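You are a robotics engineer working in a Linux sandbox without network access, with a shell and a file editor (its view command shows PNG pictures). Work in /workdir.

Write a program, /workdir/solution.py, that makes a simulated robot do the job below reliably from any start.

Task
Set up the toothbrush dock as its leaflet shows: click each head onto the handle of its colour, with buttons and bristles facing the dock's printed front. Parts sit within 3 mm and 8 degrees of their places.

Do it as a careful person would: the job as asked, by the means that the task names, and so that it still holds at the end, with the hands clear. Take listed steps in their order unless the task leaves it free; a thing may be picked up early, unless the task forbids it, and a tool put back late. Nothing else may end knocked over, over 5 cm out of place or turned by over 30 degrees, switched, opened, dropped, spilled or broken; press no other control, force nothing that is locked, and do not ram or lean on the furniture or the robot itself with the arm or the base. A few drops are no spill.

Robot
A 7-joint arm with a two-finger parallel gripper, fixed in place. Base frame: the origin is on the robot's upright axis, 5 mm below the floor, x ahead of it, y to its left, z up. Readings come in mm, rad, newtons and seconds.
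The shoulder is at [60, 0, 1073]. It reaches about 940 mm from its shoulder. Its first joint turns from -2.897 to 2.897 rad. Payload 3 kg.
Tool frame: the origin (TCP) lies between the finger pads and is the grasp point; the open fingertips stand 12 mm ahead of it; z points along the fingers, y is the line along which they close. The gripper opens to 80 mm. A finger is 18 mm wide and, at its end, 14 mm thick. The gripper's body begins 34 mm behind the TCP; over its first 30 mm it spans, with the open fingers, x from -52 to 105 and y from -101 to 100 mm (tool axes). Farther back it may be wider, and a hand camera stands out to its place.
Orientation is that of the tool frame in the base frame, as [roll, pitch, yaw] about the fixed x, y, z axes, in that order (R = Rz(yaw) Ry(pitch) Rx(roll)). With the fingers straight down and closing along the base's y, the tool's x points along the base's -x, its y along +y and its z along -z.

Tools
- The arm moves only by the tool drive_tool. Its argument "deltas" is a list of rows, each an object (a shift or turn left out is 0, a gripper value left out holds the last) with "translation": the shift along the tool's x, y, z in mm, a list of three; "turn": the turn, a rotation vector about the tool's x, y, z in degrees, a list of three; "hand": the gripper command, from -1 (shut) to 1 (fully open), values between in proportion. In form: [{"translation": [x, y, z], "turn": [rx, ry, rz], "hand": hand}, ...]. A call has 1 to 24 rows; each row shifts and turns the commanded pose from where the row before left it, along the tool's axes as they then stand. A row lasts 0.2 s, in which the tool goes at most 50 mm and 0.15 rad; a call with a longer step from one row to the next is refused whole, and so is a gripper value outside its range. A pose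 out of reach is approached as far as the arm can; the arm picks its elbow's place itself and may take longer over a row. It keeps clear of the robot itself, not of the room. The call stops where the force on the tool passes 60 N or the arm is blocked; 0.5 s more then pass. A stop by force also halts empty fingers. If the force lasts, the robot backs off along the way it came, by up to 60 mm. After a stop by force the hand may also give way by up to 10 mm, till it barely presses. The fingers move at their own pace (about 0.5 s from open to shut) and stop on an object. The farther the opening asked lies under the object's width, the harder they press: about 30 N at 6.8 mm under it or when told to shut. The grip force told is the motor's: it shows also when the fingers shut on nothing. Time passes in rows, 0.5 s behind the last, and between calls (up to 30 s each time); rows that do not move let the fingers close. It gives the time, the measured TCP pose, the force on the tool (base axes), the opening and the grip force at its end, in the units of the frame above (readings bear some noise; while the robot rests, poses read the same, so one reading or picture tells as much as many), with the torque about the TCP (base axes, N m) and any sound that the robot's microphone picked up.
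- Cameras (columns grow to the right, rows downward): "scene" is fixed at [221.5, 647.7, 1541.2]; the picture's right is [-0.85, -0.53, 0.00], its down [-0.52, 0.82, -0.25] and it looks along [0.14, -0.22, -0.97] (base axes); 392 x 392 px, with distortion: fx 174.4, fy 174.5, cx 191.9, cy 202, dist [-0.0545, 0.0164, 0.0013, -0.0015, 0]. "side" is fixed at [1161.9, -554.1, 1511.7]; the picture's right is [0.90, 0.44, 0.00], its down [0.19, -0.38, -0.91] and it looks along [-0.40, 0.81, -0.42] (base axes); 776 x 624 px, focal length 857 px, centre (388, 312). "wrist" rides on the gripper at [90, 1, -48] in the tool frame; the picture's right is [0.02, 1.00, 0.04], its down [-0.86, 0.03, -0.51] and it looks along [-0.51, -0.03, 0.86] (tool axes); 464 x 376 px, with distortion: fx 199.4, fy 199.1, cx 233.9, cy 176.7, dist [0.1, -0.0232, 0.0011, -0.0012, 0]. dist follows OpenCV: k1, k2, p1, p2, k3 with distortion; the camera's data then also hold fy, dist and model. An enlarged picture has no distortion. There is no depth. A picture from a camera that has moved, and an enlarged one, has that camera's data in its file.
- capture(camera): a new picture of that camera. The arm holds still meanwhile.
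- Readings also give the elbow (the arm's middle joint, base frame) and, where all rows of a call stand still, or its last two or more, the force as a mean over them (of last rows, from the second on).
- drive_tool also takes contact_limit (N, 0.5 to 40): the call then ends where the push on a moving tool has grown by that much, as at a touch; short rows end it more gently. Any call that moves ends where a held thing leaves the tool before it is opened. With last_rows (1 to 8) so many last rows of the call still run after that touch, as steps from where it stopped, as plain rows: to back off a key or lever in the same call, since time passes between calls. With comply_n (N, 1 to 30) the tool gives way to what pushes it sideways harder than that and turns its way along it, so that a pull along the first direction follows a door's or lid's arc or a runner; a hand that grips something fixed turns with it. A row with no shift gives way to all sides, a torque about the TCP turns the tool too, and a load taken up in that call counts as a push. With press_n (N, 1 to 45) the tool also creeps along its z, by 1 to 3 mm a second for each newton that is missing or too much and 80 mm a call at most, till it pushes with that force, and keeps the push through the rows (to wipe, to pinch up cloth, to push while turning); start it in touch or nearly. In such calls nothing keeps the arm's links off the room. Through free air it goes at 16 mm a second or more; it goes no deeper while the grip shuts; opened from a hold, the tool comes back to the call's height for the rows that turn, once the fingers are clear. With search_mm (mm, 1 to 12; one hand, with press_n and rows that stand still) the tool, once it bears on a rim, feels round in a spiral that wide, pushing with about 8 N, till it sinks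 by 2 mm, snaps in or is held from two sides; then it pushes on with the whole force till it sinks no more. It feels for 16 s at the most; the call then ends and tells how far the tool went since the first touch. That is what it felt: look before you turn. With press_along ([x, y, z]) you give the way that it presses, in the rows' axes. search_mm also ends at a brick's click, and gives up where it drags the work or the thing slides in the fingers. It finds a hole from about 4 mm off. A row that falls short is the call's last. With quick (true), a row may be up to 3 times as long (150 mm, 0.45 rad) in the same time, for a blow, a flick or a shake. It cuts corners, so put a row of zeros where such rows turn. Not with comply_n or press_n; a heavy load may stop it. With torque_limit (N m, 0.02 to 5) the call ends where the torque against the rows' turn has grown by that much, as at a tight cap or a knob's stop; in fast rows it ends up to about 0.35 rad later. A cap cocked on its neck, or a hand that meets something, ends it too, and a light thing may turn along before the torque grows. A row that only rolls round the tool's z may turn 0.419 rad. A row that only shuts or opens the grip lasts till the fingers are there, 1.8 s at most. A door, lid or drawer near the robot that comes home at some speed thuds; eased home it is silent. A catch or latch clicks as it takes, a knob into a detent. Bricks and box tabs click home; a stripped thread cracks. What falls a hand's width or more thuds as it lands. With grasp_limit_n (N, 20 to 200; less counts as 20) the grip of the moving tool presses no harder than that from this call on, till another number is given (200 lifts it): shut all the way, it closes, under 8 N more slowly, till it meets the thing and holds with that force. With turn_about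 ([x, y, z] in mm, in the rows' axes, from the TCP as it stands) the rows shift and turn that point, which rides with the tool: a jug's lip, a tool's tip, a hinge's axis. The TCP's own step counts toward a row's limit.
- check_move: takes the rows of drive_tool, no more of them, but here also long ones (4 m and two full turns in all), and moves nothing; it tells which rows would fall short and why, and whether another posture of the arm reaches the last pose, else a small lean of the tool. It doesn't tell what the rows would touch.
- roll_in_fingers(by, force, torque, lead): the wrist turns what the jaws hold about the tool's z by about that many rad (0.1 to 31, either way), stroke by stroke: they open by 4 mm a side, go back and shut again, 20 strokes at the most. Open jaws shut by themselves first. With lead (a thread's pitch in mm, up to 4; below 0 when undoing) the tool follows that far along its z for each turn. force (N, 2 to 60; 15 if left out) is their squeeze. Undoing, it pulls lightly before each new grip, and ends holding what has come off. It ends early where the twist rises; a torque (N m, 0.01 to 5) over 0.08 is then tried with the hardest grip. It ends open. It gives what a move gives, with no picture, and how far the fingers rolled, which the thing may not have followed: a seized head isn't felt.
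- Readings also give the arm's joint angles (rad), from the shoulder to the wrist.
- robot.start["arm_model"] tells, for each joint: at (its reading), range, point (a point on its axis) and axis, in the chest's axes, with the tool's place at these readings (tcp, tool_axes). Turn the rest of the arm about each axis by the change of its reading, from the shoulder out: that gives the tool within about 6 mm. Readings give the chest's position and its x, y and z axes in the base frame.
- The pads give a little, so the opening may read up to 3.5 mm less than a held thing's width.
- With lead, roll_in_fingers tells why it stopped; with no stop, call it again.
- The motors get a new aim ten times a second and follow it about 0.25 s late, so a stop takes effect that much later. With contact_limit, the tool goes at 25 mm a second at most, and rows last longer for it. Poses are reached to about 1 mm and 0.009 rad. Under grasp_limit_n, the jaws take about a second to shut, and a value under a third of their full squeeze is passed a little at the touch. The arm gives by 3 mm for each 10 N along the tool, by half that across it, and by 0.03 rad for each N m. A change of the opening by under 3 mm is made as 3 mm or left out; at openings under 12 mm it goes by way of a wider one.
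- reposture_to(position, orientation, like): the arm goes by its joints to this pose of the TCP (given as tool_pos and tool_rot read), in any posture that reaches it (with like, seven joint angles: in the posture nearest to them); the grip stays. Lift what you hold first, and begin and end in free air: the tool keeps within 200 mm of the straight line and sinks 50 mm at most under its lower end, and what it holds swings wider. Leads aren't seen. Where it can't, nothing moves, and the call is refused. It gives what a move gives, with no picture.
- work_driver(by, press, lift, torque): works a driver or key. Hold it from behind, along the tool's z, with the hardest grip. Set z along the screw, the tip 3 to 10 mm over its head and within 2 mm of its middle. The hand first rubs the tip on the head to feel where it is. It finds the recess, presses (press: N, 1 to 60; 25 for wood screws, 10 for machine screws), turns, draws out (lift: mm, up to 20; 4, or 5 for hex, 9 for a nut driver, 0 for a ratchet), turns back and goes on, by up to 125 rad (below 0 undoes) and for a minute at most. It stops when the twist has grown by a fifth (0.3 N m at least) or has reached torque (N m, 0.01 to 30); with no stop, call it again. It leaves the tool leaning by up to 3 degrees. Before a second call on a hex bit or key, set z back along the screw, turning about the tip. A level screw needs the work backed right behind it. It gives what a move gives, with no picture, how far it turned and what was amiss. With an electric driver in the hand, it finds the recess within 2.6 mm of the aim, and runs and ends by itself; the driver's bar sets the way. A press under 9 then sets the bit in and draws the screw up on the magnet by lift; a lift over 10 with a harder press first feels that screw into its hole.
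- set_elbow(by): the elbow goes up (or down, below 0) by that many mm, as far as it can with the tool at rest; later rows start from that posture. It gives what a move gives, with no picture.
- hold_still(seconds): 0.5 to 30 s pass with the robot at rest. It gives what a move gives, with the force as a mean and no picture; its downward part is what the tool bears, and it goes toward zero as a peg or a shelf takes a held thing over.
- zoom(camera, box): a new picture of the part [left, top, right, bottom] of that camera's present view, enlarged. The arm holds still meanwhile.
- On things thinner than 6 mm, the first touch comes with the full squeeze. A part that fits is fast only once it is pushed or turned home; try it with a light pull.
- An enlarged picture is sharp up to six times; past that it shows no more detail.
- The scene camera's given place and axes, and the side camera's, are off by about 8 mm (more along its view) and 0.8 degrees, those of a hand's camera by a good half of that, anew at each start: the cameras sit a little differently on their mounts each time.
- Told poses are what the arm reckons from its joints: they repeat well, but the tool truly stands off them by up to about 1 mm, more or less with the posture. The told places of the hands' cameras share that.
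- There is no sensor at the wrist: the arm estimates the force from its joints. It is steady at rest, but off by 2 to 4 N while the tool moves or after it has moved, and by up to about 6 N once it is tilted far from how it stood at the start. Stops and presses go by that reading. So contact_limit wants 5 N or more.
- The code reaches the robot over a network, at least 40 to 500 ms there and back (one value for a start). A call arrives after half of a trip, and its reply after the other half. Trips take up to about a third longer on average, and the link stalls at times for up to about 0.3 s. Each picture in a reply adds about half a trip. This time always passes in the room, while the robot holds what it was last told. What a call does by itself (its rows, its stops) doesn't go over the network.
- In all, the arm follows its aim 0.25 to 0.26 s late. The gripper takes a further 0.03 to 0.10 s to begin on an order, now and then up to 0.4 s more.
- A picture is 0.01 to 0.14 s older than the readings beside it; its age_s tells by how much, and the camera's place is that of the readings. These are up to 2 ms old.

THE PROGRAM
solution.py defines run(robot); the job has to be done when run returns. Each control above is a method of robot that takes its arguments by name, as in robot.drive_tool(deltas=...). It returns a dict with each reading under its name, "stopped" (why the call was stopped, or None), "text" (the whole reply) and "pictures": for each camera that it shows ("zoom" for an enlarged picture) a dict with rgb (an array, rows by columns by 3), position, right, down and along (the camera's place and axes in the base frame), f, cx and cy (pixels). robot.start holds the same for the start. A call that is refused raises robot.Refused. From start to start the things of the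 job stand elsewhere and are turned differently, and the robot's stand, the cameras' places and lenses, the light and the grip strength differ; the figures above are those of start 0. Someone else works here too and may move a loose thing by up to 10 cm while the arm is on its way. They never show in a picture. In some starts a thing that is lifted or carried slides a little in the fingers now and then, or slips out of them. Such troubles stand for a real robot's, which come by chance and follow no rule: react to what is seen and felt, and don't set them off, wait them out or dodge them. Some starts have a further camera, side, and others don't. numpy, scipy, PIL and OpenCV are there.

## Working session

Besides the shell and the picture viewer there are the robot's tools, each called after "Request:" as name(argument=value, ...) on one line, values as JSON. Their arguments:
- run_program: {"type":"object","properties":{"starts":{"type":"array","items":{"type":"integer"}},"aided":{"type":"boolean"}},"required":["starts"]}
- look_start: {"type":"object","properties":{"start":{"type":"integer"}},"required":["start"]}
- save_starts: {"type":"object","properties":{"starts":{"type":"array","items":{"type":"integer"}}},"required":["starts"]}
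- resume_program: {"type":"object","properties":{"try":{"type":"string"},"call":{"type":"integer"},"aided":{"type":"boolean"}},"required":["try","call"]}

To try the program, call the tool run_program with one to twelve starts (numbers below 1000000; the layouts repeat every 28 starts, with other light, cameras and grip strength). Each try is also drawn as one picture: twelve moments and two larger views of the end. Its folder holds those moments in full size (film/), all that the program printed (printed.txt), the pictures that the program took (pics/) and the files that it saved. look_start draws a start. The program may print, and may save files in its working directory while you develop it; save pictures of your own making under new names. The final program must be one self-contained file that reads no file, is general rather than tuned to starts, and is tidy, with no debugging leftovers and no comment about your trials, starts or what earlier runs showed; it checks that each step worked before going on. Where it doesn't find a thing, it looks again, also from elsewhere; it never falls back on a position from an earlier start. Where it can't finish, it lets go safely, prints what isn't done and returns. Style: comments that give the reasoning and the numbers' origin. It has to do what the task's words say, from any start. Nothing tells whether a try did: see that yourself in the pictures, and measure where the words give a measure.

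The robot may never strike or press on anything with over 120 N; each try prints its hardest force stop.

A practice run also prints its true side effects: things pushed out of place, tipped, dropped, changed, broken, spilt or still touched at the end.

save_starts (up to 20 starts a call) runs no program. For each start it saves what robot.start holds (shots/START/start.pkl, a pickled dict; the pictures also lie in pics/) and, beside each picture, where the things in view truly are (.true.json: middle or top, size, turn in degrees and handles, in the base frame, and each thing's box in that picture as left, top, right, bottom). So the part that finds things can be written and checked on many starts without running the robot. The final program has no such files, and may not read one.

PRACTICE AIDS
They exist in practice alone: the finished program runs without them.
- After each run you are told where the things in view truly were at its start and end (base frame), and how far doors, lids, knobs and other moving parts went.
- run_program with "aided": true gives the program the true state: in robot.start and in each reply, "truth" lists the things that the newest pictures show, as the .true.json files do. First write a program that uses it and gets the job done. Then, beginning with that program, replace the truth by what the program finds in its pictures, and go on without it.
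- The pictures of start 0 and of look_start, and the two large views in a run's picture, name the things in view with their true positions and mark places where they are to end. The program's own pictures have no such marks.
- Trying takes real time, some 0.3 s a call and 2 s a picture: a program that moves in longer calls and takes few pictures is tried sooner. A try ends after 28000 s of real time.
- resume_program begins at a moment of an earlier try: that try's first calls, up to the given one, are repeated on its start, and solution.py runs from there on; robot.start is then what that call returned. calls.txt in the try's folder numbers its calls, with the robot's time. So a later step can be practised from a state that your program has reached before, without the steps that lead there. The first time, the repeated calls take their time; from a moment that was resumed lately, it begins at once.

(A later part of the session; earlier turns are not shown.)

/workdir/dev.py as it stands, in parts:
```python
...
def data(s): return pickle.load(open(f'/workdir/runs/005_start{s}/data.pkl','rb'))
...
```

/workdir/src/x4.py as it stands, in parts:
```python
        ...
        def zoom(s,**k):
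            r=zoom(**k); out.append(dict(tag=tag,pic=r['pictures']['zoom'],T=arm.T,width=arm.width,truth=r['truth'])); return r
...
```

```bash
cd /workdir; cat src/s55_parts.py; cat src/s40_arm.py
```

```text
@dataclasses.dataclass(eq=False)
class Part(Body):
    """A part of the set. Places and sizes are at scale 1; T is None while it is not found."""

    name: str
    shape: Shape
    paint: str
    seat: tuple              # its foot's place on the dock
    depth: float             # how far it goes into or onto that seat
    holds: list              # (hand yaws, the pads' middle, cost) in its own frame
    waists: list             # (hand yaws, height, cost): where to take it when it lies
    rests: list              # places on the dock where it stands safely, turned any way
    slim: bool = False       # so round that it can wobble between the pads
    period: int = 360        # the turn after which it looks the same
    squeeze: float = 200     # N; 200 is the full grip, 20 the lightest
    push: float = TOUCH      # N, the most that seating it may take
    rise: float = HOVER      # from how high it has to come straight down to its seat
    base: Body = None        # the handle that it clicks onto
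    under: Body = None       # the cover that will hide it
    T: np.ndarray = None
    scale: float = 1.0
    last: np.ndarray = None  # where its foot was when it went missing
    checked: bool = False    # seen in its seat since it was put there
    clicked: bool = False
    set_aside: int = 0       # how often it has been moved to make room for another part

    def clears_hand(self, T):
        return gap(HAND, carry(inverse(T), self.shape.cloud * self.scale), 4) > 3

    def between_pads(self, T, reach=9):
        """How far along the closing line its surface lies, within reach of the pads' middle."""
        x, y, z = (carry(inverse(T), np.r_[self.shape.points, self.shape.cloud] * self.scale) - PADS).T
        return np.r_[0, y[(abs(x) < reach) & (abs(z) < reach)]]

    def girth(self, T, reach=9):
        return np.ptp(self.between_pads(T, reach))

    def slides(self, T, narrowing):
        """The slides down through the pads that would let the fingers close by so much, likeliest first.

        Where the part tapers, this tells a slide better than a picture does."""
        losses = self.girth(T) - np.array([self.girth(shifted(T, UP * slide)) for slide in range(45)])
        if losses[5] < 0.3 and narrowing < 2:    # on straight sides the pads have merely settled
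            narrowing = 0
        misses = abs(losses - narrowing)
        fitting = np.flatnonzero(misses < misses.min() + 0.3)
        return fitting[:22:3] if len(fitting) > 7 else np.array([misses.argmin()])

    def grips(self):
        """Grips from above, for the part as it stands."""
        grips = []
        for yaws, middle, cost in self.holds:
            for yaw, tilt in itertools.product(yaws, range(-60, 61, 10)):
                T = hand_pose(np.multiply(middle, self.scale), yaw, tilt) @ pose(-PADS)
                if self.clears_hand(T):
                    width = self.girth(T)
                    grips.append(Grip(T, T, width, width + 7, cost + (tilt / 25) ** 2))
        return grips

    def all_grips(self, things):
        """things: the points of all else that is known."""
        tipped = lean(self.T)
        return (self.grips if tipped < 25 else []) + (self.rough_grips(things) if tipped > 8 else [])

    def pinch(self, T, things, cost, skew=0, roll=0):
        """The rough grip at T, or so far over it that the closing fingertips pass over all else.

        The pads will swing the part round by `skew` degrees and roll it by `roll`. None if they
        would not reach its widest place; a grip is dear unless they reach 2.5 mm past it."""
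        up, pads = self.T[2, :3], pose(carry(T, PADS))
        swing = pads @ twist([0, 0, 0, *np.radians(skew) * up]) @ inverse(pads)
        widest = self.girth(turn('z', roll) @ T, 6.5)
        least = max(self.cloud()[:, 2].min() + 2.3 - lowest(fingers(0), self.T @ T).min(), 0)
        for lift in least + np.array([0, 0.7, 1.5, 2.5, 4, 6, 9, 12, 15, 18]):
            approach, shut = (way @ shifted(T, up * lift) for way in (swing, turn('z', roll)))
            lack = max(widest - self.girth(shut, 6.5), 0)
            if lack > 0.9:
                break
            loose, tight = self.between_pads(approach, 13), self.between_pads(shut)
            approach, shut = (P @ pose((0, (y.min() + y.max()) / 2, 0)) for P, y in ((approach, loose), (shut, tight)))
            width, opening = np.ptp(tight), np.ptp(loose) + 5
            swept = np.concatenate([fingers(stage) for stage in np.linspace(width, opening, 3)])
            if gap(swept, carry(inverse(self.T @ approach), things), 3) > 2.1:
                cost += abs(skew) / 8 + abs(roll) / 15 + lift / 4 + 25 * lack
                return Grip(approach, shut, width, opening, cost, rough=True)
        return None

    def rough_grips(self, things, skews=(0, -20, 20, -40, 40)):
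        """Grips for the part as it lies or leans.

        Across it, the hand slants toward its foot, so that taking and standing it up share the
        quarter turn. End to end it can only be lifted out of a gap and laid down elsewhere."""
        grips, things = [], things[~apart(things, [self], 60)]
        for (yaws, height, cost), way, slant in itertools.product(self.waists, (1, -1), (-30, -15, 0, 17, 34)):
            yaw, tilt = heading(-way * self.T[2, :3]), way * (lean(self.T) - slant)
            roll = min((wrap(square - yaw) for square in yaws), key=abs)
            T = hand_pose(UP * height * self.scale, yaw, tilt) @ pose(-PADS)
            if abs(roll) < 50:
                grips += [self.pinch(T, things, cost + (tilt / 40) ** 2, skew, roll) for skew in skews]
        for way, slant in itertools.product((90, -90), (0, -20, 20)) if lean(self.T) > 80 else ():
            T = hand_pose(self.middle(), heading(self.T[:3, 2]) + way, slant) @ pose(-PADS)
            grips.append(self.pinch(inverse(self.T) @ T, things, 8))
        ground = self.cloud()[:, 2].min()
        return [grip for grip in grips if grip and lowest(HAND, self.T @ grip.approach).min() > ground + 2
                and grip.opening < 81 and self.clears_hand(grip.approach) and self.clears_hand(grip.T)]


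def leaflet_steps():
    """The parts, grouped by the leaflet's steps 2 to 6; within a step their order is free."""
    faces, sides, all_round, any_way = (0, 180), (90, 270), range(0, 360, 15), range(360)
    plate = [(-112, 0, PLATE), (-17.5, -35, PLATE), (-62, -34, PLATE)]

    cover = Part('cover', COVER, None, (76, 24, PLATE), 8,
                 [(faces, (x, 0, 74), abs(x) / 15) for x in (0, -15, 15)] + [(sides, (0, 0, 74), 0.5)],
                 [(faces + sides, z, 0) for z in (50, 68)], [(-112, 0, 28), plate[1]],
                 period=180, squeeze=25, push=35, rise=95)
    # A head is held by its disc; off the pads' middle, if a neighbour stands close.
    head = ([(faces, (x, -2.9, 59), abs(x) / 2) for x in (0, -4, 4)]
            + [(sides, (0, y, 59), 1 + abs(y) / 2) for y in (0, -5, 5)],
            [(any_way, 9, 3), (any_way, 20, 1), (any_way, 44, 4), (sides, 59, 0), (faces, 59, 2)])
    spares = [Part(f'{side} yellow head', head_shape('yellow'), 'yellow', (x, 24, 28), 18, *head, plate,
                   slim=True, push=25, under=cover) for side, x in (('right', 88), ('left', 64))]
    floss = Part('floss box', FLOSS, 'orange', (62, -33, PLATE), 10,
                 [(faces, (x, 0, 36), abs(x) / 10) for x in (0, -13, 13)] + [(sides, (0, 0, 37), 1)],
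                 [(faces + sides, z, (33 - z) / 10) for z in (11, 22, 33)], plate, period=180, squeeze=35)
    tube = Part('toothpaste tube', TUBE, 'green', (128, -22, PLATE), 14,
                [(faces, (0, 0, 90), 0), (faces, (0, 0, 100), 2)],
                [(faces + sides, z, abs(z - 60) / 15) for z in (30, 45, 60, 75, 90)], plate,
                slim=True, period=180, squeeze=20)
    cup = Part('cup', CUP, 'blue', (-112, 0, PLATE), 8, [(all_round[::2], (0, 0, 64), 0)],
               [(any_way, 50, 0), (any_way, 62, 1)], plate[:2], period=45, squeeze=20)
    handles = [Part(f'{paint} handle', handle_shape(paint), paint, (x, 10, PLATE), 22,
                    # As low as the shaft lets the hand come, for higher up it tapers ever more.
                    [(all_round, (0, 0, z), (z - 104) / 4) for z in (104, 107, 109, 111, 113)],
                    [(any_way, z, abs(z - 70) / 30) for z in (52, 70, 88)], [(x, 10, PLATE), *plate[1:]],
                    slim=True, rise=105)    # so high, its foot shows clear of the socket of its colour
               for paint, x in (('teal', -45), ('pink', 10))]
    heads = [Part(f'{handle.paint} head', head_shape(handle.paint), handle.paint, (*handle.seat[:2], PLATE + 122),
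                  22, *head, plate[1:], slim=True, push=46, base=handle) for handle in handles]
    return [spares, [cover], [tube, floss, cup], handles, heads]


# ----------------------------------------------------------------------------
# The arm
# ----------------------------------------------------------------------------

class Trouble(Exception):
    """A step did not work out; the message says how."""


def hand_pose(place, yaw, tilt=0.0):
    """Fingers down and the camera looking along `yaw`; tilt swings the fingers that way."""
    return standing(place, yaw) @ turn('y', 180 - tilt)


def straight(A, B, step=25.0):
    """Poses from A (left out) to B, at most `step` mm and 0.14 rad apart."""
    change = untwist(inverse(A) @ B)
    count = int(max(norm(change[:3]) / step, norm(change[3:]) / 0.14)) + 1
    return [A @ twist(change * share) for share in np.linspace(0, 1, count + 1)[1:]]


class Arm:
    """Moves by absolute poses, and a model of what the arm can reach."""

    def __init__(self, robot):
        self.robot, self.reply = robot, robot.start
        self.aim = self.T    # rows add to the commanded pose, which differs a little from the told one
        self.held = self.grip = None    # the part in the fingers, and how they hold it
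        self.load = []    # boxes round that part, in the tool's axes
        model = robot.start['arm_model']
        joints, axes = np.array(model['point']), np.array(model['axis'])
        self.shoulder = robot.start['chest position'] + joints[0]
        self.upper, self.fore = norm(joints[3] - joints[1]), norm(joints[4] - joints[3])
        self.crank = np.arccos(unit(joints[4] - joints[3]) @ axes[4])
        hand = model['tcp'] - joints[5]
        self.hand_length = hand @ axes[6]
        self.hand_offset = norm(hand - self.hand_length * axes[6])
        self.roll_range = np.degrees(model['range'][6])

    @property
    def T(self):
        return pose(self.reply['tool_pos'], Rotation.from_euler('xyz', self.reply['tool_rot']).as_matrix())

    @property
    def width(self):
        return self.reply['width']

    @property
    def force(self):
        return np.array(self.reply.get('mean force', self.reply['force']))

    def heard(self, *sounds):
        return any(sound in line for line in self.reply['text'].splitlines() if 'heard' in line for sound in sounds)

    def hold(self, T):
        """Notes the hand's pose in the held part's frame, and the room that the part takes up."""
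        part = self.held
        self.grip.T, part.T = T, self.T @ inverse(T)
        cloud = carry(inverse(T), part.shape.cloud[np.argsort(part.shape.cloud[:, 2])] * part.scale)
        self.load = [(piece.min(0), piece.max(0)) for piece in np.array_split(cloud, 4)]

    def forget_part(self):
        self.held, self.grip, self.load = None, None, []

    def bearing(self, place):
        return heading(place - self.shoulder)

    def wrist(self, T):
        """With the elbow up: the wrist's centre, the forearm's axis, and the way from there to the hand."""
        z = T[:3, 2]
        root = T[:3, 3] - self.hand_length * z
        forearm = unit((root - self.shoulder) * [1, 1, 0])
        for _ in range(4):
            aside = unit(forearm - (forearm @ z) * z)
            centre = root - self.hand_offset * aside
            span = centre - self.shoulder
            length = norm(span)
            corner = (self.fore ** 2 + length ** 2 - self.upper ** 2) / (2 * self.fore * length)
            rise = np.arcsin(span[2] / length) - np.arccos(np.clip(corner, -1, 1)) - self.crank
            forearm = unit(span * [1, 1, 0]) * np.cos(rise) + UP * np.sin(rise)
        return centre, forearm, aside

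    def roll(self, T):
        """The last joint's angle in degrees."""
        aside, middle = self.wrist(T)[2], self.roll_range.mean()
        return middle + wrap(np.degrees(np.arctan2(aside @ T[:3, 1], -aside @ T[:3, 0])) - middle)

    def slack(self, T):
        """By how many mm the arm could stretch farther."""
        return self.upper + self.fore - 4 - norm(self.wrist(T)[0] - self.shoulder)

    def spare(self, T):
        """Room to the nearest limit of stretch (mm) or of a wrist joint (degrees); under 0: none."""
        centre, forearm, _ = self.wrist(T)
        z, level = T[:3, 2], unit(np.cross(UP, forearm))
        return min(self.slack(T),
                   # Nearer, the arm folds up and the elbow swings out behind.
                   (centre - self.shoulder) @ unit((T[:3, 3] - self.shoulder) * [1, 1, 0]) - 240,
                   np.degrees(np.arccos(forearm @ z)) - 15,    # a straight wrist is singular
                   140 - abs(heading([z @ np.cross(level, forearm), z @ level])),    # the forearm's twist
                   np.ptp(self.roll_range) / 2 - 10 - abs(self.roll(T) - self.roll_range.mean()))

    def between(self, A, B):
        """Poses from A (left out) to B, along which the last joint turns evenly, so within its range.

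        If the wrist would straighten on the way, the hand comes upright in the middle."""
        ends = []
        for T in (A, B):
            axis = np.cross(-UP, T[:3, 2])
            ends.append(np.r_[T[:3, 3], unit(axis) * np.arctan2(norm(axis), -T[2, 2]), self.roll(T)])
        change = ends[1] - ends[0]
        count = int(max(norm(change[:3]) / 20, (norm(change[3:6]) + abs(np.radians(change[6]))) / 0.1)) + 1
        for righting in (0, 1):
            poses = []
            for share in np.linspace(0, 1, count + 1)[1:]:
                state = ends[0] + share * change
                state[3:6] *= 1 - righting * np.sin(np.pi * share)
                T = twist(state[:6]) @ hand_pose((0, 0, 0), 0)
                poses.append(T @ turn('z', state[6] - self.roll(T)))
            if all(self.wrist(T)[1] @ T[:3, 2] < np.cos(np.radians(15)) for T in poses):
                break
        return poses

    def drive(self, poses, **options):
        """One row for each pose, or more if the step is too long. Tells whether all of them ran."""
        rows = []
        for goal in poses:
            for T in straight(self.aim, goal, 45):
                step = untwist(inverse(self.aim) @ T)
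                rows.append({'translation': step[:3].tolist(), 'turn': np.degrees(step[3:]).tolist()})
                self.aim = T
        for first in range(0, len(rows), 24):
            self.reply = self.robot.drive_tool(deltas=rows[first:first + 24], **options)
            if self.held:
                self.hold(self.grip.T)
            if self.reply['stopped'] or 'out of reach' in self.reply['text']:
                self.aim = self.T
                return False
        return True

    def follow(self, poses, **options):
        if not self.drive(poses, **options):
            raise Trouble(f"a move ended early ({self.reply['stopped'] or 'out of reach'})")

    def move(self, goal):
        return self.drive(self.between(self.aim, goal))

    def go(self, goal, step=25.0, **options):
        self.follow(straight(self.aim, goal, step), **options)

    def ease(self, goal, stages=4, **options):
        """A short move through free air, in stages that even out the reckoning of the aim.

        The joints come to rest up to 0.7 mm off at the tool, anew each time, so each stage's
        miss counts only by its share of the mean."""
        for k in range(stages):
            self.aim = self.aim @ twist(untwist(inverse(self.aim) @ self.T) / (k + 1))
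            self.go(shifted(goal, UP * 1.3 * (stages - 1 - k)), step=10, **options)

    def wound_up(self):
        """Whether the first joint points far away from the hand.

        While the upper arm stands upright, the first and third joints can drift against each
        other without moving the hand. Later the first one then runs into its end."""
        return abs(np.degrees(self.reply['joint angles'][0]) - self.bearing(self.T[:3, 3])) > 75

    def unwind(self):
        """Brings the arm into the upright plane through the hand, which has to be in free air."""
        like = np.multiply(self.robot.start['joint angles'], [0, 1, 0, 1, 0, 1, 0])
        like[0] = np.radians(self.bearing(self.T[:3, 3]))
        with contextlib.suppress(self.robot.Refused):    # the posture that it has may still do
            self.reply = self.robot.reposture_to(position=list(self.reply['tool_pos']),
                                                 orientation=list(self.reply['tool_rot']), like=like.tolist())
            self.aim = self.T
        note('unwind', like, np.array(self.reply['joint angles']), self.reply['text'][-200:].replace('\n', '|'))  #D

    def jaws(self, opening, **options):
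        hand = float(np.clip(opening / 40 - 1, -1, 1))
        self.reply = self.robot.drive_tool(deltas=[{'hand': hand}, {}, {}], **options)
        if self.reply['stopped']:
            self.aim = self.T
        if self.width < min(opening, 80) - 4:    # a change of under 3 mm may be left out
            raise Trouble('the fingers did not open')
```

```bash
cd /workdir; cat src/s60_scene.py; cat lg.py; cat fl.sh
```

```text
# ----------------------------------------------------------------------------
# The scene: what stands where
# ----------------------------------------------------------------------------

# (side, slant, distance) of views that together show a thing from all round.
ALL_ROUND = [(-60, 35, 280), (20, 35, 280), (100, 35, 280), (180, 25, 280)]


class Scene:
    def __init__(self, arm, parts):
        self.arm, self.eye, self.parts = arm, Eye(arm), parts
        self.dock, self.measured = None, False
        self.clouds, self.clutter = [], NOTHING
        self.tray = Body(TRAY)

    def bodies(self, *but):
        return [body for body in (self.dock, *self.parts) if body.T is not None and body not in but]

    def room(self, *but):
        tray = [] if self.tray.T is None else [self.tray]
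        return Room(self.arm, self.dock.T[2, 3], self.bodies(self.arm.held, *but) + tray, self.clutter)

    def place(self, spot, yaw=0):
        return self.dock.T @ standing(np.multiply(spot, self.dock.scale), yaw)

    def on_dock(self, part):
        return floor_at(self.dock.own(part.T[:3, 3])) == PLATE

    def docked(self):
        return list(filter(self.on_dock, self.bodies(self.dock, self.arm.held)))

    def is_loose(self, part):
        """Whether it can be lifted without taking something else along."""
        return not (part.clicked or any(other.clicked and other.base is part for other in self.parts)
                    or (part.under and self.sits(part.under)))

    def spots(self, part):
        """The part's rests on the dock, then the three places on the tray that have most room."""
        spots = list(self.dock.at(part.rests))
        if self.tray.T is not None:
            grid = self.tray.at(list(itertools.product(range(-120, 121, 10), range(-70, 71, 10), [TRAY_FLOOR])))
            for spot in grid[np.argsort(-self.room(part).plan_view(grid[0, 2]).query(grid[:, :2])[0])]:
                if len(spots) < len(part.rests) + 3 and all(norm(spot - other) > 45 for other in spots):
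                    spots.append(spot)
        return np.array(spots)

    def aloft(self, bearing, tilt=0):
        """A hand pose in front of the counter, as high as its tallest things, with the upper arm upright."""
        return standing(self.arm.shoulder, bearing) @ hand_pose((420 + 2 * tilt, 0, 110), 0, tilt)

    def travel(self, T):
        """Takes the hand to T round all that is known. Tells whether T was within reach."""
        arm, room = self.arm, self.room()
        for again in (False, True):
            if arm.wound_up() and (again or not arm.held):    # a part goes out over the floor only at need
                if arm.drive(room.route(self.aloft(np.clip(arm.bearing(arm.T[:3, 3]), -60, 60)))):
                    arm.unwind()
            arrived = arm.drive(room.route(T))
            if arm.reply['stopped']:
                raise Trouble(f"a move ended early ({arm.reply['stopped']})")
            if arrived or not arm.wound_up():
                break
        return arrived

    def face(self, place, side, slant, distance, steps=()):
        """Turns the camera on a place, from `side` degrees off the dock's front, if it can."""
        T = self.eye.stance(place, heading(self.dock.T[:3, 1]) + side, slant, distance, self.room(), steps)
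        return T is not None and (self.travel(T) or norm((self.arm.T - T)[:3, 3]) < 30)

    def circle(self, place, radius, stances):
        return [self.eye.round_about(place, radius) for stance in stances if self.face(place, *stance)]

    def sidesteps(self, place):
        """Views for a relief, from high over the counter's front."""
        steps = [(0, 0, 0), (50, 0, 20), (0, 45, 0), (-40, 0, -15), (0, -60, 0)]
        if not any(self.face(place, side, 35, 380, steps) for side in (0, -30, 30)):
            return []
        middle = self.arm.aim
        views = [self.eye.round_about(place, 300) for step in steps if self.arm.move(middle @ pose(step))]
        return views if len(views) > 3 else []

    def add_clutter(self, *clouds):
        """Keeps the points that stand high and belong to no known body, each as a column.

        False matches lie thinly, so they are weeded out of each cloud before they can add up."""
        floor = self.dock.T[2, 3] + 32    # the hand's body seldom comes lower
        self.clouds += [thinned(cloud[cloud[:, 2] > floor], 5) for cloud in clouds]
        self.clouds = [cloud[apart(cloud, self.bodies(), 22)] for cloud in self.clouds]
        points = np.concatenate([cloud[cKDTree(cloud).query_ball_point(cloud, 22, return_length=True) >= 18]
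                                 for cloud in self.clouds])
        columns = (points[:, None] - np.outer(np.arange(0, 400, 8), UP)).reshape(-1, 3)
        self.clutter = thinned(columns[columns[:, 2] > floor], 8)

    def spot_dock(self, scale=1.0):
        """Sweeps the hand camera round, beginning where the fixed camera is aimed."""
        arm, fixed = self.arm, self.arm.robot.start['pictures']['scene']
        first = arm.bearing(np.add(fixed['position'], np.multiply(fixed['along'], 700)))
        go = self.travel if self.dock else arm.move
        for tilt, swing in itertools.product((10, 25), (0, -25, 25, -50, 50, -80, 80)):
            if go(self.aloft(first + swing, tilt)):
                score, dock = find_dock(self.eye.view(), scale)
                if score > SEEN:
                    return dock
        raise Trouble('the dock was not found')

    def measure(self):
        """Finds the dock and what stands round it, and calibrates the camera on the way."""
        self.dock = self.spot_dock()
        sets = [views for views in (self.sidesteps(self.dock.at((x, 0, 110))) for x in (-130, 130)) if views]
        far = [view for views in sets for view in views[::2]]
        self.eye.mount, self.dock = calibrate(far, self.dock)
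        self.map(sets)
        near = self.circle(self.dock.at((-15, 0, 30)), 160,
                           [(0, 50, 280), (-70, 30, 230), (0, 20, 200), (80, 30, 230), (170, 30, 230)])
        self.eye.mount, self.dock = calibrate(far[::2] + near, self.dock)
        note('cal', deg(self.eye.mount), self.dock.T[:3, 3], self.dock.scale, len(near))  #D
        self.map(sets)
        for body in (self.tray, *self.parts):
            body.scale = self.dock.scale
        self.measured = True

    def map(self, sets):
        for view in itertools.chain(*sets):
            view.T = view.told @ self.eye.mount
        self.clouds = []
        self.add_clutter(*(relief(views)[0] for views in sets))

    def follow_dock(self):
        """Measures the dock anew, and looks round for it if it is gone from its place."""
        for _ in range(2):
            views = self.circle(self.dock.at((0, 0, 50)), 190, [(-35, 30, 280), (30, 30, 280)])
            others = self.bodies(self.dock)
            found = fit(self.dock, views, others, (9, 9, 0, 0, 0, 0.05, 0), (9, 5, 3, 1.5, 0.8))
            note('dock anew', agreement(found, views, others), found.T[:3, 3])  #D
            if agreement(found, views, others) > SEEN:
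                self.move_dock(found)
                return self.review(views, self.docked())
            found = self.spot_dock(self.dock.scale)
            found.T[2, 3] = self.dock.T[2, 3]
            self.move_dock(found)
        raise Trouble('the dock could not be measured')

    def move_dock(self, dock):
        """Takes over a new pose of the dock; what stands on it goes along."""
        for part in self.docked():
            part.T = dock.T @ inverse(self.dock.T) @ part.T
        self.dock = dock

    def lose(self, part):
        part.last, part.T, part.checked = part.T[:3, 3], None, False

    def review(self, views, parts):
        """Notes which of these parts are gone: the views should show them, and do not."""
        for part in parts:
            if not (part.under and self.sits(part.under)):
                # Within 3.5 mm there is mostly some edge or other, but none of the part's colour.
                met, total = tally(part, views, self.bodies(part), 3.5, part.shape.paint == (part.paint or 'clear'))
                note(' review', part.name, met / (total + 1e-6), total) if met < 0.7 * total else 0  #D
                if met < 0.42 * (total - 45):    # a sliver may be hidden by something unknown
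                    self.lose(part)

    def missing(self):
        """Tall before short, so that a handle is not taken for the head of its colour."""
        return sorted((part for part in self.parts if part.T is None),
                      key=lambda part: (not part.paint, -part.shape.high[2]))

    def seek(self):
        """Looks for what is missing: where it was last, round what turns up, then along the counter."""
        places = [part.last for part in self.missing() if part.last is not None]
        places += list(self.dock.at([(x, y, 0) for y in (30, 250, -110) for x in (-390, -620, -150, 150, 400)]))
        while places and self.missing():
            found = self.look_round(np.r_[places.pop(0)[:2], self.dock.T[2, 3] + 70])
            if found:
                places.insert(0, np.mean([part.middle() for part in found], 0))

    def look_round(self, place):
        """Gives the missing parts that it finds round this place."""
        views = self.sidesteps(place)
        if not views:
            return []
        # What falls may knock its neighbours over.
        self.review(views[::2], [part for part in self.bodies(self.dock) if norm(part.middle() - place) < 270])
        missing = self.missing()
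        cloud = relief(views)
        self.add_clutter(cloud[0])
        cloud = within(cloud, place, 270)    # farther out, few of the views show a thing
        found, close = self.identify(missing, cloud, views[::2]), []
        if found:
            middle, radius = cv2.minEnclosingCircle(np.float32([part.middle()[:2] for part in found]))
            close = self.circle(np.r_[middle, self.dock.T[2, 3] + 55], radius + 75, ALL_ROUND)
            self.identify(missing, cloud, views[:1] + close)
        self.follow_tray(views[::2] + close)
        for part in self.missing():
            if part.last is not None or len(self.missing()) < 3:    # else this is just the wrong place
                # Much else is as pale as the cover, so it is sought in a smaller patch at a time.
                self.identify_fallen(part, cloud if part.paint else within(cloud, place, 180), views[::2])
        self.add_clutter()
        return [part for part in missing if part.T is not None]

    def follow_tray(self, views):
        feet = [part.T[:3, 3] for part in self.bodies(self.dock)
                if part.shape.high[2] > 100 and lean(part.T) < 4 and not self.on_dock(part)]
        score, tray = find_tray(self.tray, feet, views, self.bodies())
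        note('tray', score, tray.T is not None and tray.T[:3, 3], [t['centre'] for t in DEBUG['truth'] if t['name'] == 'toothbrush tray'])  #D
        if score > SEEN + 0.05:
            self.tray = tray

    def identify(self, parts, cloud, views):
        for part in parts:
            score, found = find_standing(part, cloud, views, self.bodies(part), self.dock)
            part.T = found.T if score > SEEN + 0.05 else None
            note('found', part.name, len(views), score, found and err(found))  #D
        return [part for part in parts if part.T is not None]

    def identify_fallen(self, part, cloud, views):
        """A first match from afar only tells where to take a closer look."""
        score, found = find_fallen(part, cloud, views, self.bodies(), self.dock)
        note('fallen?', part.name, score, found and err(found))  #D
        if score > SEEN - 0.15:
            size = part.shape.high[2]
            views = self.circle(found.middle(), size / 2 + 45, ALL_ROUND) + views[:1]
            score, found = find_fallen(part, within(cloud, found.middle(), size), views, self.bodies(), self.dock)
            note('fallen!', part.name, len(views), score, found and err(found))  #D
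            if score > SEEN + 0.05:
                if not part.paint and part.last is not None:
                    found = toppled(found, part.last)
                part.T = found.T if lean(found.T) > 4 else standing(found.T[:3, 3], heading(found.T[:3, 0]))
                self.ground(part)

    def ground(self, part):
        """Raises a part that was measured to lie a little inside the counter, the tray or the dock."""
        sunk = -self.dock.own(part.cloud())[:, 2].min()
        for body, level in ((self.tray, TRAY_FLOOR), (self.dock, PLATE)):
            if body.T is not None:
                points = body.own(part.cloud())
                over = np.all(abs(points[:, :2]) < body.shape.high[:2] - 4, 1)
                sunk = np.max(level - points[over, 2], initial=sunk)
        part.T = shifted(part.T, UP * np.clip(sunk * part.scale, 0, 3))

    def off_seat(self, part):
        """By how many mm and degrees a part is off its place on the dock."""
        T = inverse(self.place(part.seat)) @ part.T
        middle = (0, 0, part.shape.high[2] / 2)
        turned = abs(wrap(heading(T[:3, 0]), part.period)) if part.period >= 180 else 0
        return norm(carry(T, middle) - middle), max(turned, lean(T))

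    def sits(self, part):
        """The task allows 3 mm and 8 degrees. A part has to keep well within that at first, which
        leaves room for the measuring error; after that it is left alone up to the limit."""
        return part.T is not None and np.all(np.less(self.off_seat(part), (3, 7) if part.checked else (2.2, 5)))

    def inspect(self, parts):
        """Measures these parts afresh from the dock's front. Tells whether all of them sit well."""
        corners = np.concatenate([part.corners() for part in parts])
        corners = np.r_[corners, self.dock.at([(-65, -45, PLATE), (100, 40, PLATE)])]
        middle = (corners.min(0) + corners.max(0)) / 2
        views = list(itertools.islice((self.eye.view(corners) for side in (-40, 10, 45, -15)
                                       if self.face(middle, side, 45, 260)), 2))
        dock = fit(self.dock, views, self.bodies(self.dock), (2, 2, 2, 0, 0, 0.005, 0), (3, 1.5, 0.8))
        if agreement(dock, views, self.bodies(self.dock)) < SEEN - 0.1:
            raise Trouble('the dock is not seen at its place')
        for view in views:    # the dock cannot have risen, so that much is the camera's error
            view.T = shifted(view.T, UP * (self.dock.T - dock.T)[2, 3])
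        dock.T[2, 3] = self.dock.T[2, 3]
        self.move_dock(dock)
        for part in parts:
            others = self.bodies(part)
            found = fit(part, views, others, (2, 2, 4, 0.03, 0.03, 0.1, 0), (5, 3, 1.5, 0.8))
            if part.period == 360:
                turned = best_fit(spun(found), views, others, (1, 1, 1, 0.01, 0.01, 0.2, 0), 3)[1]
                if merit(turned, views, others) > merit(found, views, others) + 0.05:
                    found = turned
            score = likeness(found, views, others)
            note('inspect', part.name, len(views), score, *self.off_seat(found), err(found))  #D
            part.T = found.T
            if score < SEEN - 0.1:
                self.lose(part)
            part.checked = self.sits(part)
        return all(part.checked for part in parts)


import sys,glob,re
# lg.py RUN [from] [to] : compact log
f=glob.glob(f'/workdir/runs/{sys.argv[1]}')[0]; a=int(sys.argv[2]) if len(sys.argv)>2 else 0; b=int(sys.argv[3]) if len(sys.argv)>3 else 10**9
push=[]
for l in open(f+'/log.txt'):
    w=l.split()
    if "None ['stops so far" in l: continue
    if not w or not w[0].isdigit() or not a<=int(w[0])<=b: continue
    if w[1]=='push': push.append((w[0],float(w[3]),float(w[4]),' '.join(w[5:]))); continue
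    if push: print(push[0][0],'  push',' '.join(f'{p[1]:.1f}/{p[2]:.0f}' for p in push if p[2]>3 or p is push[-1]),push[-1][3]); push=[]
    print(l.rstrip()[:200].replace(' 0.0',' 0').replace('-0.0','0'))
for d in runs/$1*; do echo $d; grep -E "DROP|RESULT (FAIL|ok.*True|gone|letgo)|TROUBLE|fallen!|MOVED (yellow|clear|toothbrush|floss|toothpaste|rinse|pink brush|teal brush)| room |solution.py" $d/log.txt | grep -v "TROUBLE the held" | awk '$2=="MOVED" && $0!~/yellow|clear|dock|tray/ && $0~/ 0 tcp/ {next} {k=$0; sub(/^[0-9]+ /,"",k); if(k!=p)print; p=k}' | sed -E 's/ tcp.*//; s/MOVED ([a-z ]+) [0-9.]+ \[[^]]*\]/MOVED \1/; s/\.0+([] ])/\1/g; s/(yellow|brush|toothbrush|toothpaste) //g; s/a move ended early .stopped in //; s/RESULT //' | cut -c1-${2:-80} | head -${3:-60}; done
```

```bash
cd /workdir; python3 lg.py 028_start34 200 320 | cut -c1-170 | head -90; cat src/s25_models.py | sed -n 1,84p
```

```text
202 inspect cover 2 0.78 1.35 0.23 err 0.6 0.2 -0.3 yaw -0 tilt 0/0
202 plan toothpaste tube 1 2.77 [-180.0 0 0 0 86.3] [128.0 -22.0 20.0] 00
206  review teal handle 0.44 59.15
207  see [0.0 -0.1 0.3 0 0 0.2] 0.67 err -0.1 0.6 1.1 yaw 1 tilt 0/0
210  see [0.2 0 0.3 0 0 0] 0.68 err -0.3 0.5 1.4 yaw 1 tilt 0/0
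213  shut 9.60 11.29 18.20
215 !! stopped in row 18: the held thing left the tool; the commanded pose is now the measured one []
215 TROUBLE a move ended early (stopped in row 18: the held thing left the tool; the commanded pose is now the measured one)
219 MOVED toothpaste tube 190.52 [278.0 520.0 882.0] [396.0 378.0 835.0] 76.00 94 tcp [460.8 399.9 1074.6]
221 dock anew 0.88 [500.0 416.7 825.4]
232 found toothpaste tube 3 00 None
232 tray 0.68 [219.4 624.9 824.6] []
232 fallen? toothpaste tube 0.90 err -0.4 0 0.1 yaw 0 tilt 94/94
242 fallen! toothpaste tube 5 0.92 err -0.1 0.1 0.1 yaw -0 tilt 94/94
242 plan toothpaste tube 1 20.04 [-90.0 -94.3 0 -2.4 71.8] [-17.5 -35.0 20.0] 00
247  review cover 0.27 14.00
248  see [-0.4 1.0 -1.0 -0.1 -0.1 -0.1] 0.95 err 0.8 -0.3 -0.4 yaw -0 tilt 94/94
251  see [-0.1 1.0 0.4 0.4 0.1 0] 0.89 err 0.6 -0.2 -0.1 yaw -0 tilt 94/94
254  shut 28.50 34.20 18.00
255 TROUBLE the fingers did not close on the toothpaste tube
260 dock anew 0.88 [500.0 416.6 825.4]
271 found toothpaste tube 3 00 None
271 tray 0.73 [218.5 624.5 824.7] []
271 fallen? toothpaste tube 0.89 err -0.1 0 -0.2 yaw 0 tilt 94/94
281 fallen! toothpaste tube 5 0.93 err 0 -0.1 -0.1 yaw 0 tilt 94/94
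281 plan toothpaste tube 1 20.06 [-90.0 -77.3 0 -2.5 43.0] [-62.0 -34.0 20.0] 00
287  see [-0.1 1.0 -0.8 0.2 -0.1 0.1] 0.95 err 0.8 -0.3 -0.1 yaw 0 tilt 94/94
290  see [-0.2 0.5 0.6 0.4 0.1 0.4] 0.84 err 0.2 -0.2 0.5 yaw 0 tilt 94/94
293  shut 24.40 29.19 17.20
297  held [0.3 0.8 0 0.7 -0.2 0] 0.42 err -0.8 0 -0.2 yaw 11 tilt 1/0 24.40 17.30
298  base [-0.2 -0.5 -0.1 0 0 0] 0.84
300  held [-2.5 0.2 0.1 -0.2 3.9 -0.2] 0.49 err -0.6 -1.7 0 yaw 11 tilt 4/1 24.40 17.20
301  base [0.0 -0.5 -0.1 0 0 0] 0.82
306   push -0.0/7 -0.1/16 [0.7 0.6]
312 plan toothpaste tube 1 2.74 [-180.0 0 0 0 86.3] [128.0 -22.0 20.0] 00
316 MOVED toothpaste tube 39.77 [434.0 429.0 904.0] [431.0 461.0 965.0] -180.00 77 tcp [432.5 428.9 979.3]
317  see [0.2 0.4 -0.1 0 0 0.2] 08 err 1.7 -32.5 -66.8 yaw -84 tilt 0/77
318 TROUBLE the toothpaste tube is no longer where it was
# ----------------------------------------------------------------------------
# The product, measured from enlarged pictures for a dock 310 mm long. The whole
# set shares one scale, which is measured anew in each run. Every frame has its
# origin under the thing's middle, z up, and the front toward -y.
# ----------------------------------------------------------------------------

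PLATE = 20.0       # the dock's top
TRAY_FLOOR = 4.0   # the tray's floor over the counter


def collar(x, y, inner, outer, top, foot=PLATE):
    return lathe([(outer, foot), (outer, top - 0.6), (outer - 0.6, top), (inner + 0.6, top),
                  (inner, top - 0.6), (inner, foot)], (x, y, 0), 48)


def facing_front(profile, height):
    """Rings of a round thing whose axis points to the front at this height."""
    return carry(pose((0, 0, height)) @ turn('x', 90), lathe(profile, count=24))


DOCK = Shape(
    ('unused', block([(155, 55, 0), (155, 55, PLATE), (0, 0, PLATE)])),
    ('light', collar(-112, 0, 25.5, 29.5, 28)),
    ('teal', collar(-45, 10, 14.7, 19, 42)),
    ('pink', collar(10, 10, 14.7, 19, 42)),
    ('light', collar(128, -22, 13.7, 17, 34)),
    ('light', block([(23.8, 12.8, PLATE), (23.8, 12.8, 29.2), (23, 12, 30), (20.6, 9.6, 30),
                     (19.8, 8.8, 29.2), (19.8, 8.8, PLATE)], (62, -33, 0))),
    ('light', block([(24.9, 12.9, PLATE), (24.9, 12.9, 26.5), (23.9, 11.9, 28), (0, 0, 28)], (76, 24, 0))),
    *[('any', lathe([(2.35, 28), (2.35, 44), (1.2, 46), (0, 46)], (x, 24, 0), 16)) for x in (64, 88)],
    spacing=3)


def floor_at(points):
    """The height on which a thing stands at these places of the dock's frame."""
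    return np.where(np.all(abs(points[..., :2]) < DOCK.high[:2], -1), PLATE, TRAY_FLOOR)


# The tray's rings hold the handles and the tube upright.
RINGS = np.array([(-106, 50, TRAY_FLOOR), (-44, 50, TRAY_FLOOR), (114, -48, TRAY_FLOOR)])
TRAY = Shape(
    ('any', block([(140, 90, 0, 12), (140, 90, 6.5, 12), (137.5, 87.5, 6.5, 9.5),
                   (137.5, 87.5, TRAY_FLOOR, 9.5), (0.1, 0.1, TRAY_FLOOR, 0.1)])),
    *[('any', collar(x, y, 14.7, 18, 16, z)) for x, y, z in RINGS],
    *[('any', lathe([(2.4, TRAY_FLOOR), (2.4, 20), (0, 20)], (x, -52, 0), 8)) for x in (-112, -70, -28, 14)],
    spacing=3)


def head_shape(paint):
    return Shape(
        (paint, lathe([(0, 0), (6.9, 0), (7, 24), (3.6, 42), (3.2, 55)])),
        (paint, facing_front([(0, -3.5), (5.3, -3.5), (6.5, -2), (6.5, 2.7), (0, 2.7)], 60)),
        ('any', facing_front([(5.4, 2.7), (5.4, 9.3), (0, 9.3)], 60)),
        spacing=1, front=[(x, y, 60 + z) for x, z in ((-4.5, 0), (-3, 3.5), (0, 4.5), (3, 3.5), (4.5, 0))
                          for y in (-5.5, -8)])


def handle_shape(paint):
    return Shape(
        (paint, lathe([(0, 0), (12.5, 0), (14, 2), (14, 95), (12.5, 108), (9, 121), (8, 122), (0, 122)])),
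        ('any', lathe([(2.5, 122), (2.5, 141.5), (1.2, 144), (0, 144)], count=16)),
        ('any', carry(pose((0, 0, 68)) @ turn('x', 90), block([(5, 22, 13), (5, 22, 14.6), (0, 0, 14.6)]))),
        front=[(x, -14.6, z) for x in (-3, 0, 3) for z in (52, 60, 68)])


# The cup's glossy wall mirrors what is round it, so only its rim is sure to look blue.
CUP = Shape((['blue', 'any', 'blue', 'light', 'unused', 'unused'],
             lathe([(0, 0), (23.8, 0), (28.2, 72), (26.2, 72), (22, 4), (0, 4)], count=48)))
FLOSS = Shape(('orange', block([(0.1, 0.1, 0, 0.1), (16, 5, 0, 0.5), (18.2, 7.2, 0.8, 2.2), (19, 8, 3, 3),
                                (19, 8, 41, 3), (18.2, 7.2, 43.2, 2.2), (16, 5, 44, 0.5), (0.1, 0.1, 44, 0.1)])),
              front=list(itertools.product(range(-13, 14, 2), (-8, 8), (26, 30.5))))
TUBE = Shape(('any', np.array([oval(0, 0, 0), oval(13, 13, 0), oval(13.2, 13, 20), oval(13.8, 12, 38.4)])),
             ('green', np.array([oval(13.8, 12, 38.4), oval(16.9, 7.3, 72), oval(19.4, 2.3, 105.3)])),
             ('any', np.array([oval(19.4, 2.3, 105.3), oval(20, 1, 112), oval(0, 0, 112)])))
COVER = Shape(('clear', block([(26.4, 14.4, 79.5), (26.4, 14.4, 0), (27.9, 15.9, 0), (27.9, 15.9, 81.5),
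                               (0, 0, 81.5)])), creases=True)

# A finger with its pad's face at y = 0, in the tool's axes; a little oversize, since it
# serves to mask what the finger hides.
FINGER = Shape(('unused', np.array([oblong(hx, (y1 - y0) / 2, z) + (0, (y0 + y1) / 2, 0) for hx, y0, y1, z in (
    (12, 7, 27, -34), (12, 7, 27, -22), (12, 15, 27, -21.9), (10.5, 8, 17, -7.1), (10, -0.8, 16, -7),
    (10, -0.8, 16, 13), (0, 8, 8, 13))])), spacing=20)
```

```bash
cd /workdir/runs/028_start34; sed -n 300,320p calls.txt | cut -c1-260; ls pics | awk -F_ '$1>=285 && $1<=325' | grep png | tr '\n' ' '; cat ../../src/xdebug.py
```

```text
300 681.7 s zoom
301 683.6 s zoom
302 685.0 s drive_tool
303 686.2 s drive_tool
304 687.3 s drive_tool
305 688.4 s drive_tool
306 689.8 s drive_tool
307 691.2 s drive_tool
308 692.5 s drive_tool
309 694.0 s drive_tool
310 695.2 s drive_tool
311 696.9 s drive_tool
312 699.8 s drive_tool
313 701.7 s drive_tool
314 707.4 s drive_tool
315 709.7 s drive_tool
316 710.1 s zoom
317 710.6 s zoom
318 712.3 s drive_tool
319 715.1 s drive_tool
320 720.0 s drive_tool
285_zoom.png 286_zoom.png 289_zoom.png 297_zoom.png 299_zoom.png 302_zoom.png 304_zoom.png 306_zoom.png 308_zoom.png 310_zoom.png 314_zoom.png 317_zoom.png 319_zoom.png 321_zoom.png 

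# ---- dev only
import pickle,time,traceback
np.set_printoptions(precision=2,suppress=True,linewidth=200)
DEBUG={'truth':[],'t':0,'n':0,'pics':[],'q':[]}
def note(*a):
    f=lambda x: f'{x:.2f}' if isinstance(x,(float,np.floating)) else '['+' '.join(f'{y:.1f}' for y in x)+']' if isinstance(x,np.ndarray) and x.ndim==1 else str(x)
    with open('log.txt','a') as o: print(DEBUG['n'],*map(f,a),file=o)
def deg(T): return untwist(T)*[1,1,1,57.3,57.3,57.3]
NAMES={'cover':'clear brush cover','floss box':'floss box','toothpaste tube':'toothpaste tube','cup':'rinse cup','teal handle':'teal toothbrush handle','pink handle':'pink toothbrush handle','teal head':'teal brush head','pink head':'pink brush head'}
def err(p):
    c=[t for t in DEBUG['truth'] if t['name']==NAMES.get(p.name,'yellow brush head')]
    if not c: return p.T[:3,3]
    t=min(c,key=lambda t:norm(t['centre']-p.middle())); return 'err %.1f %.1f %.1f yaw %.0f tilt %.0f/%s'%(*(p.middle()-t['centre']),wrap(heading(p.T[:3,0])-t.get('yaw',0),p.period),lean(p.T),t.get('tilt'))
def gripinfo(g): return np.r_[wrap(heading(g.T[:3,1])-90),np.degrees(np.arctan2(-g.T[2,0],-g.T[2,2])),carry(g.T,[0,0,3])]
def heard(arm): return ''
LAST={}
class Spy:
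    def __init__(s,r): s.r=r; s.start=r.start; s.Refused=r.Refused
    def __getattr__(s,k):
        def f(**a):
            r=getattr(s.r,k)(**a); DEBUG['n']+=1
            if r.get('pictures') and 'truth' in r:
                DEBUG['truth']=r['truth']; h=DEBUG['job'].arm.held
                for t in r['truth']:
                    if 'centre' not in t: continue
                    L=LAST.setdefault(t['name'],[]); c=np.array(t['centre'],float); d=min([norm(c-x) for x in L],default=0)
                    mine=h and NAMES.get(h.name,'yellow brush head')==t['name'] or any(p.T is not None and NAMES.get(p.name,'yellow brush head')==t['name'] and norm(p.middle()-c)<4 for p in DEBUG['job'].parts)
                    if d>1.5 and not mine and not('yellow' in t['name'] and len(L)<2): note('MOVED',t['name'],d,L[-1],c,t.get('yaw'),t.get('tilt'),'tcp',DEBUG['job'].arm.T[:3,3])
                    if d>1.5 or not L: L.append(c)
            if 'joint angles' in r: DEBUG['q'].append((DEBUG['n'],r['joint angles'],r['tool_pos'],r['tool_rot'],r['elbow'],r['width']))
            if k=='zoom': DEBUG['pics'].append((DEBUG['n'],DEBUG['job'].arm.T,DEBUG['job'].arm.width,[p.T for p in DEBUG['job'].parts],r.get('truth')))
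            odd=[l for l in r['text'].split('\n') if k=='drive_tool' and l.split(':')[0] not in('t','tool_pos','tool_rot','force','moment','width','finger_force','joint angles','elbow','chest position','chest axes','mean force','stops so far',"joints allow a turn about the tool's z of")]
            odd=[l for l in odd if not l.startswith('stopped')]
            if r['stopped'] or odd: note('!!',r['stopped'],odd)
            return r
        return f
_run=run
def run(robot):
    t0=time.time()
    try: _run(Spy(robot))
    except Exception: note(traceback.format_exc()); print('EXC',traceback.format_exc()[-300:])
    j=DEBUG['job']; note('end',time.time()-t0,time.process_time(),len(DEBUG['pics']))
    d=j.scene.dock
    pickle.dump(dict(q=DEBUG['q'],pics=DEBUG['pics'],mount=j.eye.mount,dock=d and (d.T,d.scale),clutter=j.scene.clutter,start=robot.start),open('data.pkl','wb'))
```

```bash
cd /workdir; python3 - <<'E'
import pickle,numpy as np,glob
from PIL import Image
d=pickle.load(open('runs/028_start34/data.pkl','rb'))
for q in d['q']:
    if 290<=q[0]<=322: print(q[0],np.round(q[2],1),np.round(q[3],2),q[5])
ns=[p[0] for p in d['pics']]
fs=sorted(glob.glob('runs/028_start34/pics/*zoom.png'))
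print(len(ns),len(fs))
sel=[(n,f) for n,f in zip(ns,fs) if n in (207,210,251,290,297,300,301,316,317)]
print(sel)
W=Image.new('RGB',(1500,1200))
for i,(n,f) in enumerate(sel):
    im=Image.open(f); im.thumbnail((500,400)); W.paste(im,(i%3*500,i//3*400))
W.save('v/a.png')
for p in d['pics']:
    if 285<=p[0]<=330: print(p[0],[ (t['centre'],t.get('yaw'),t.get('tilt'),t.get('size')) for t in p[4] if 'paste' in t['name']])
E
```

```text
291 [405.8 374.8 843. ] [-3.14  0.29  2.89] 34.4
292 [405.7 374.9 842. ] [-3.13  0.29  2.89] 34.4
293 [405.7 375.  842.2] [-3.13  0.29  2.89] 24.4
294 [405.1 375.4 887. ] [-3.13  0.29  2.89] 24.4
295 [420.  409.5 932.6] [-2.26 -0.48 -1.14] 24.4
296 [427.3 427.9 932.5] [-3.12 -1.35  0.09] 24.4
299 [427.1 428.2 893.9] [-3.13 -1.34  0.09] 24.4
302 [426.6 428.4 893.9] [ 2.84 -1.34  0.4 ] 24.4
303 [426.9 428.1 892.9] [ 2.84 -1.34  0.41] 24.4
304 [426.9 428.  891. ] [ 2.84 -1.34  0.41] 24.4
305 [427.  428.3 889.9] [ 2.84 -1.34  0.4 ] 24.4
306 [427.4 428.7 887.9] [ 2.85 -1.34  0.39] 24.4
307 [427.6 429.  887.8] [ 2.86 -1.35  0.38] 24.8
308 [427.1 428.4 887.9] [ 2.84 -1.34  0.4 ] 24.4
309 [427.  428.4 887.9] [ 2.81 -1.34  0.43] 34.8
310 [426.9 428.  885.5] [ 2.81 -1.34  0.43] 34.8
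311 [426.9 427.9 885.5] [ 2.81 -1.34  0.43] 42.5
312 [426.7 428.1 933.1] [ 2.81 -1.34  0.43] 42.5
313 [426.5 428.2 932.9] [ 2.82 -1.34  0.41] 30.3
314 [431.6 428.8 999.9] [-2.89 -0.06 -1.26] 30.3
315 [432.5 428.9 979.3] [ 3.14 -0.   -1.47] 30.3
318 [432.5 428.8 979.3] [ 3.14 -0.   -1.47] 30.3
319 [ 432.4  429.2 1069.6] [ 3.14 -0.   -1.47] 30.3
320 [ 459.7  400.1 1075.6] [-3.14  0.08 -2.86] 30.3
322 [ 498.   373.6 1075.8] [-3.14  0.08 -1.73] 30.3
189 189
[(207, 'runs/028_start34/pics/241_zoom.png'), (210, 'runs/028_start34/pics/244_zoom.png'), (251, 'runs/028_start34/pics/289_zoom.png'), (290, 'runs/028_start34/pics/331_zoom.png'), (297, 'runs/028_start34/pics/339_zoom.png'), (300, 'runs/028_start34/pics/342_zoom.png'), (301, 'runs/028_start34/pics/343_zoom.png'), (316, 'runs/028_start34/pics/358_zoom.png'), (317, 'runs/028_start34/pics/359_zoom.png')]
286 [([396.0, 378.0, 835.0], 76.0, 94, [38.0, 25.0, 107.0])]
287 [([396.0, 378.0, 835.0], 76.0, 94, [38.0, 25.0, 107.0])]
290 [([396.0, 378.0, 835.0], 76.0, 94, [38.0, 25.0, 107.0])]
297 [([434.0, 428.0, 943.0], -95.0, 0, [38.0, 25.0, 107.0])]
298 [([434.0, 428.0, 943.0], -95.0, 0, [38.0, 25.0, 107.0])]
300 [([434.0, 429.0, 904.0], -95.0, 1, [38.0, 25.0, 107.0])]
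301 [([434.0, 429.0, 905.0], -95.0, 1, [38.0, 25.0, 107.0])]
316 [([431.0, 461.0, 965.0], -180.0, 77, [38.0, 25.0, 107.0])]
317 [([432.0, 461.0, 965.0], -180.0, 77, [38.0, 25.0, 107.0])]
321 [([493.0, 407.0, 1063.0], 101.0, 82, [38.0, 25.0, 107.0])]
323 [([505.0, 406.0, 1064.0], 166.0, 82, [38.0, 25.0, 107.0])]
326 [([386.0, 360.0, 1165.0], 138.0, 87, [38.0, 25.0, 107.0])]
328 [([357.0, 325.0, 1136.0], 138.0, 87, [38.0, 25.0, 107.0])]
330 [([351.0, 388.0, 1164.0], 138.0, 87, [38.0, 25.0, 107.0])]
```

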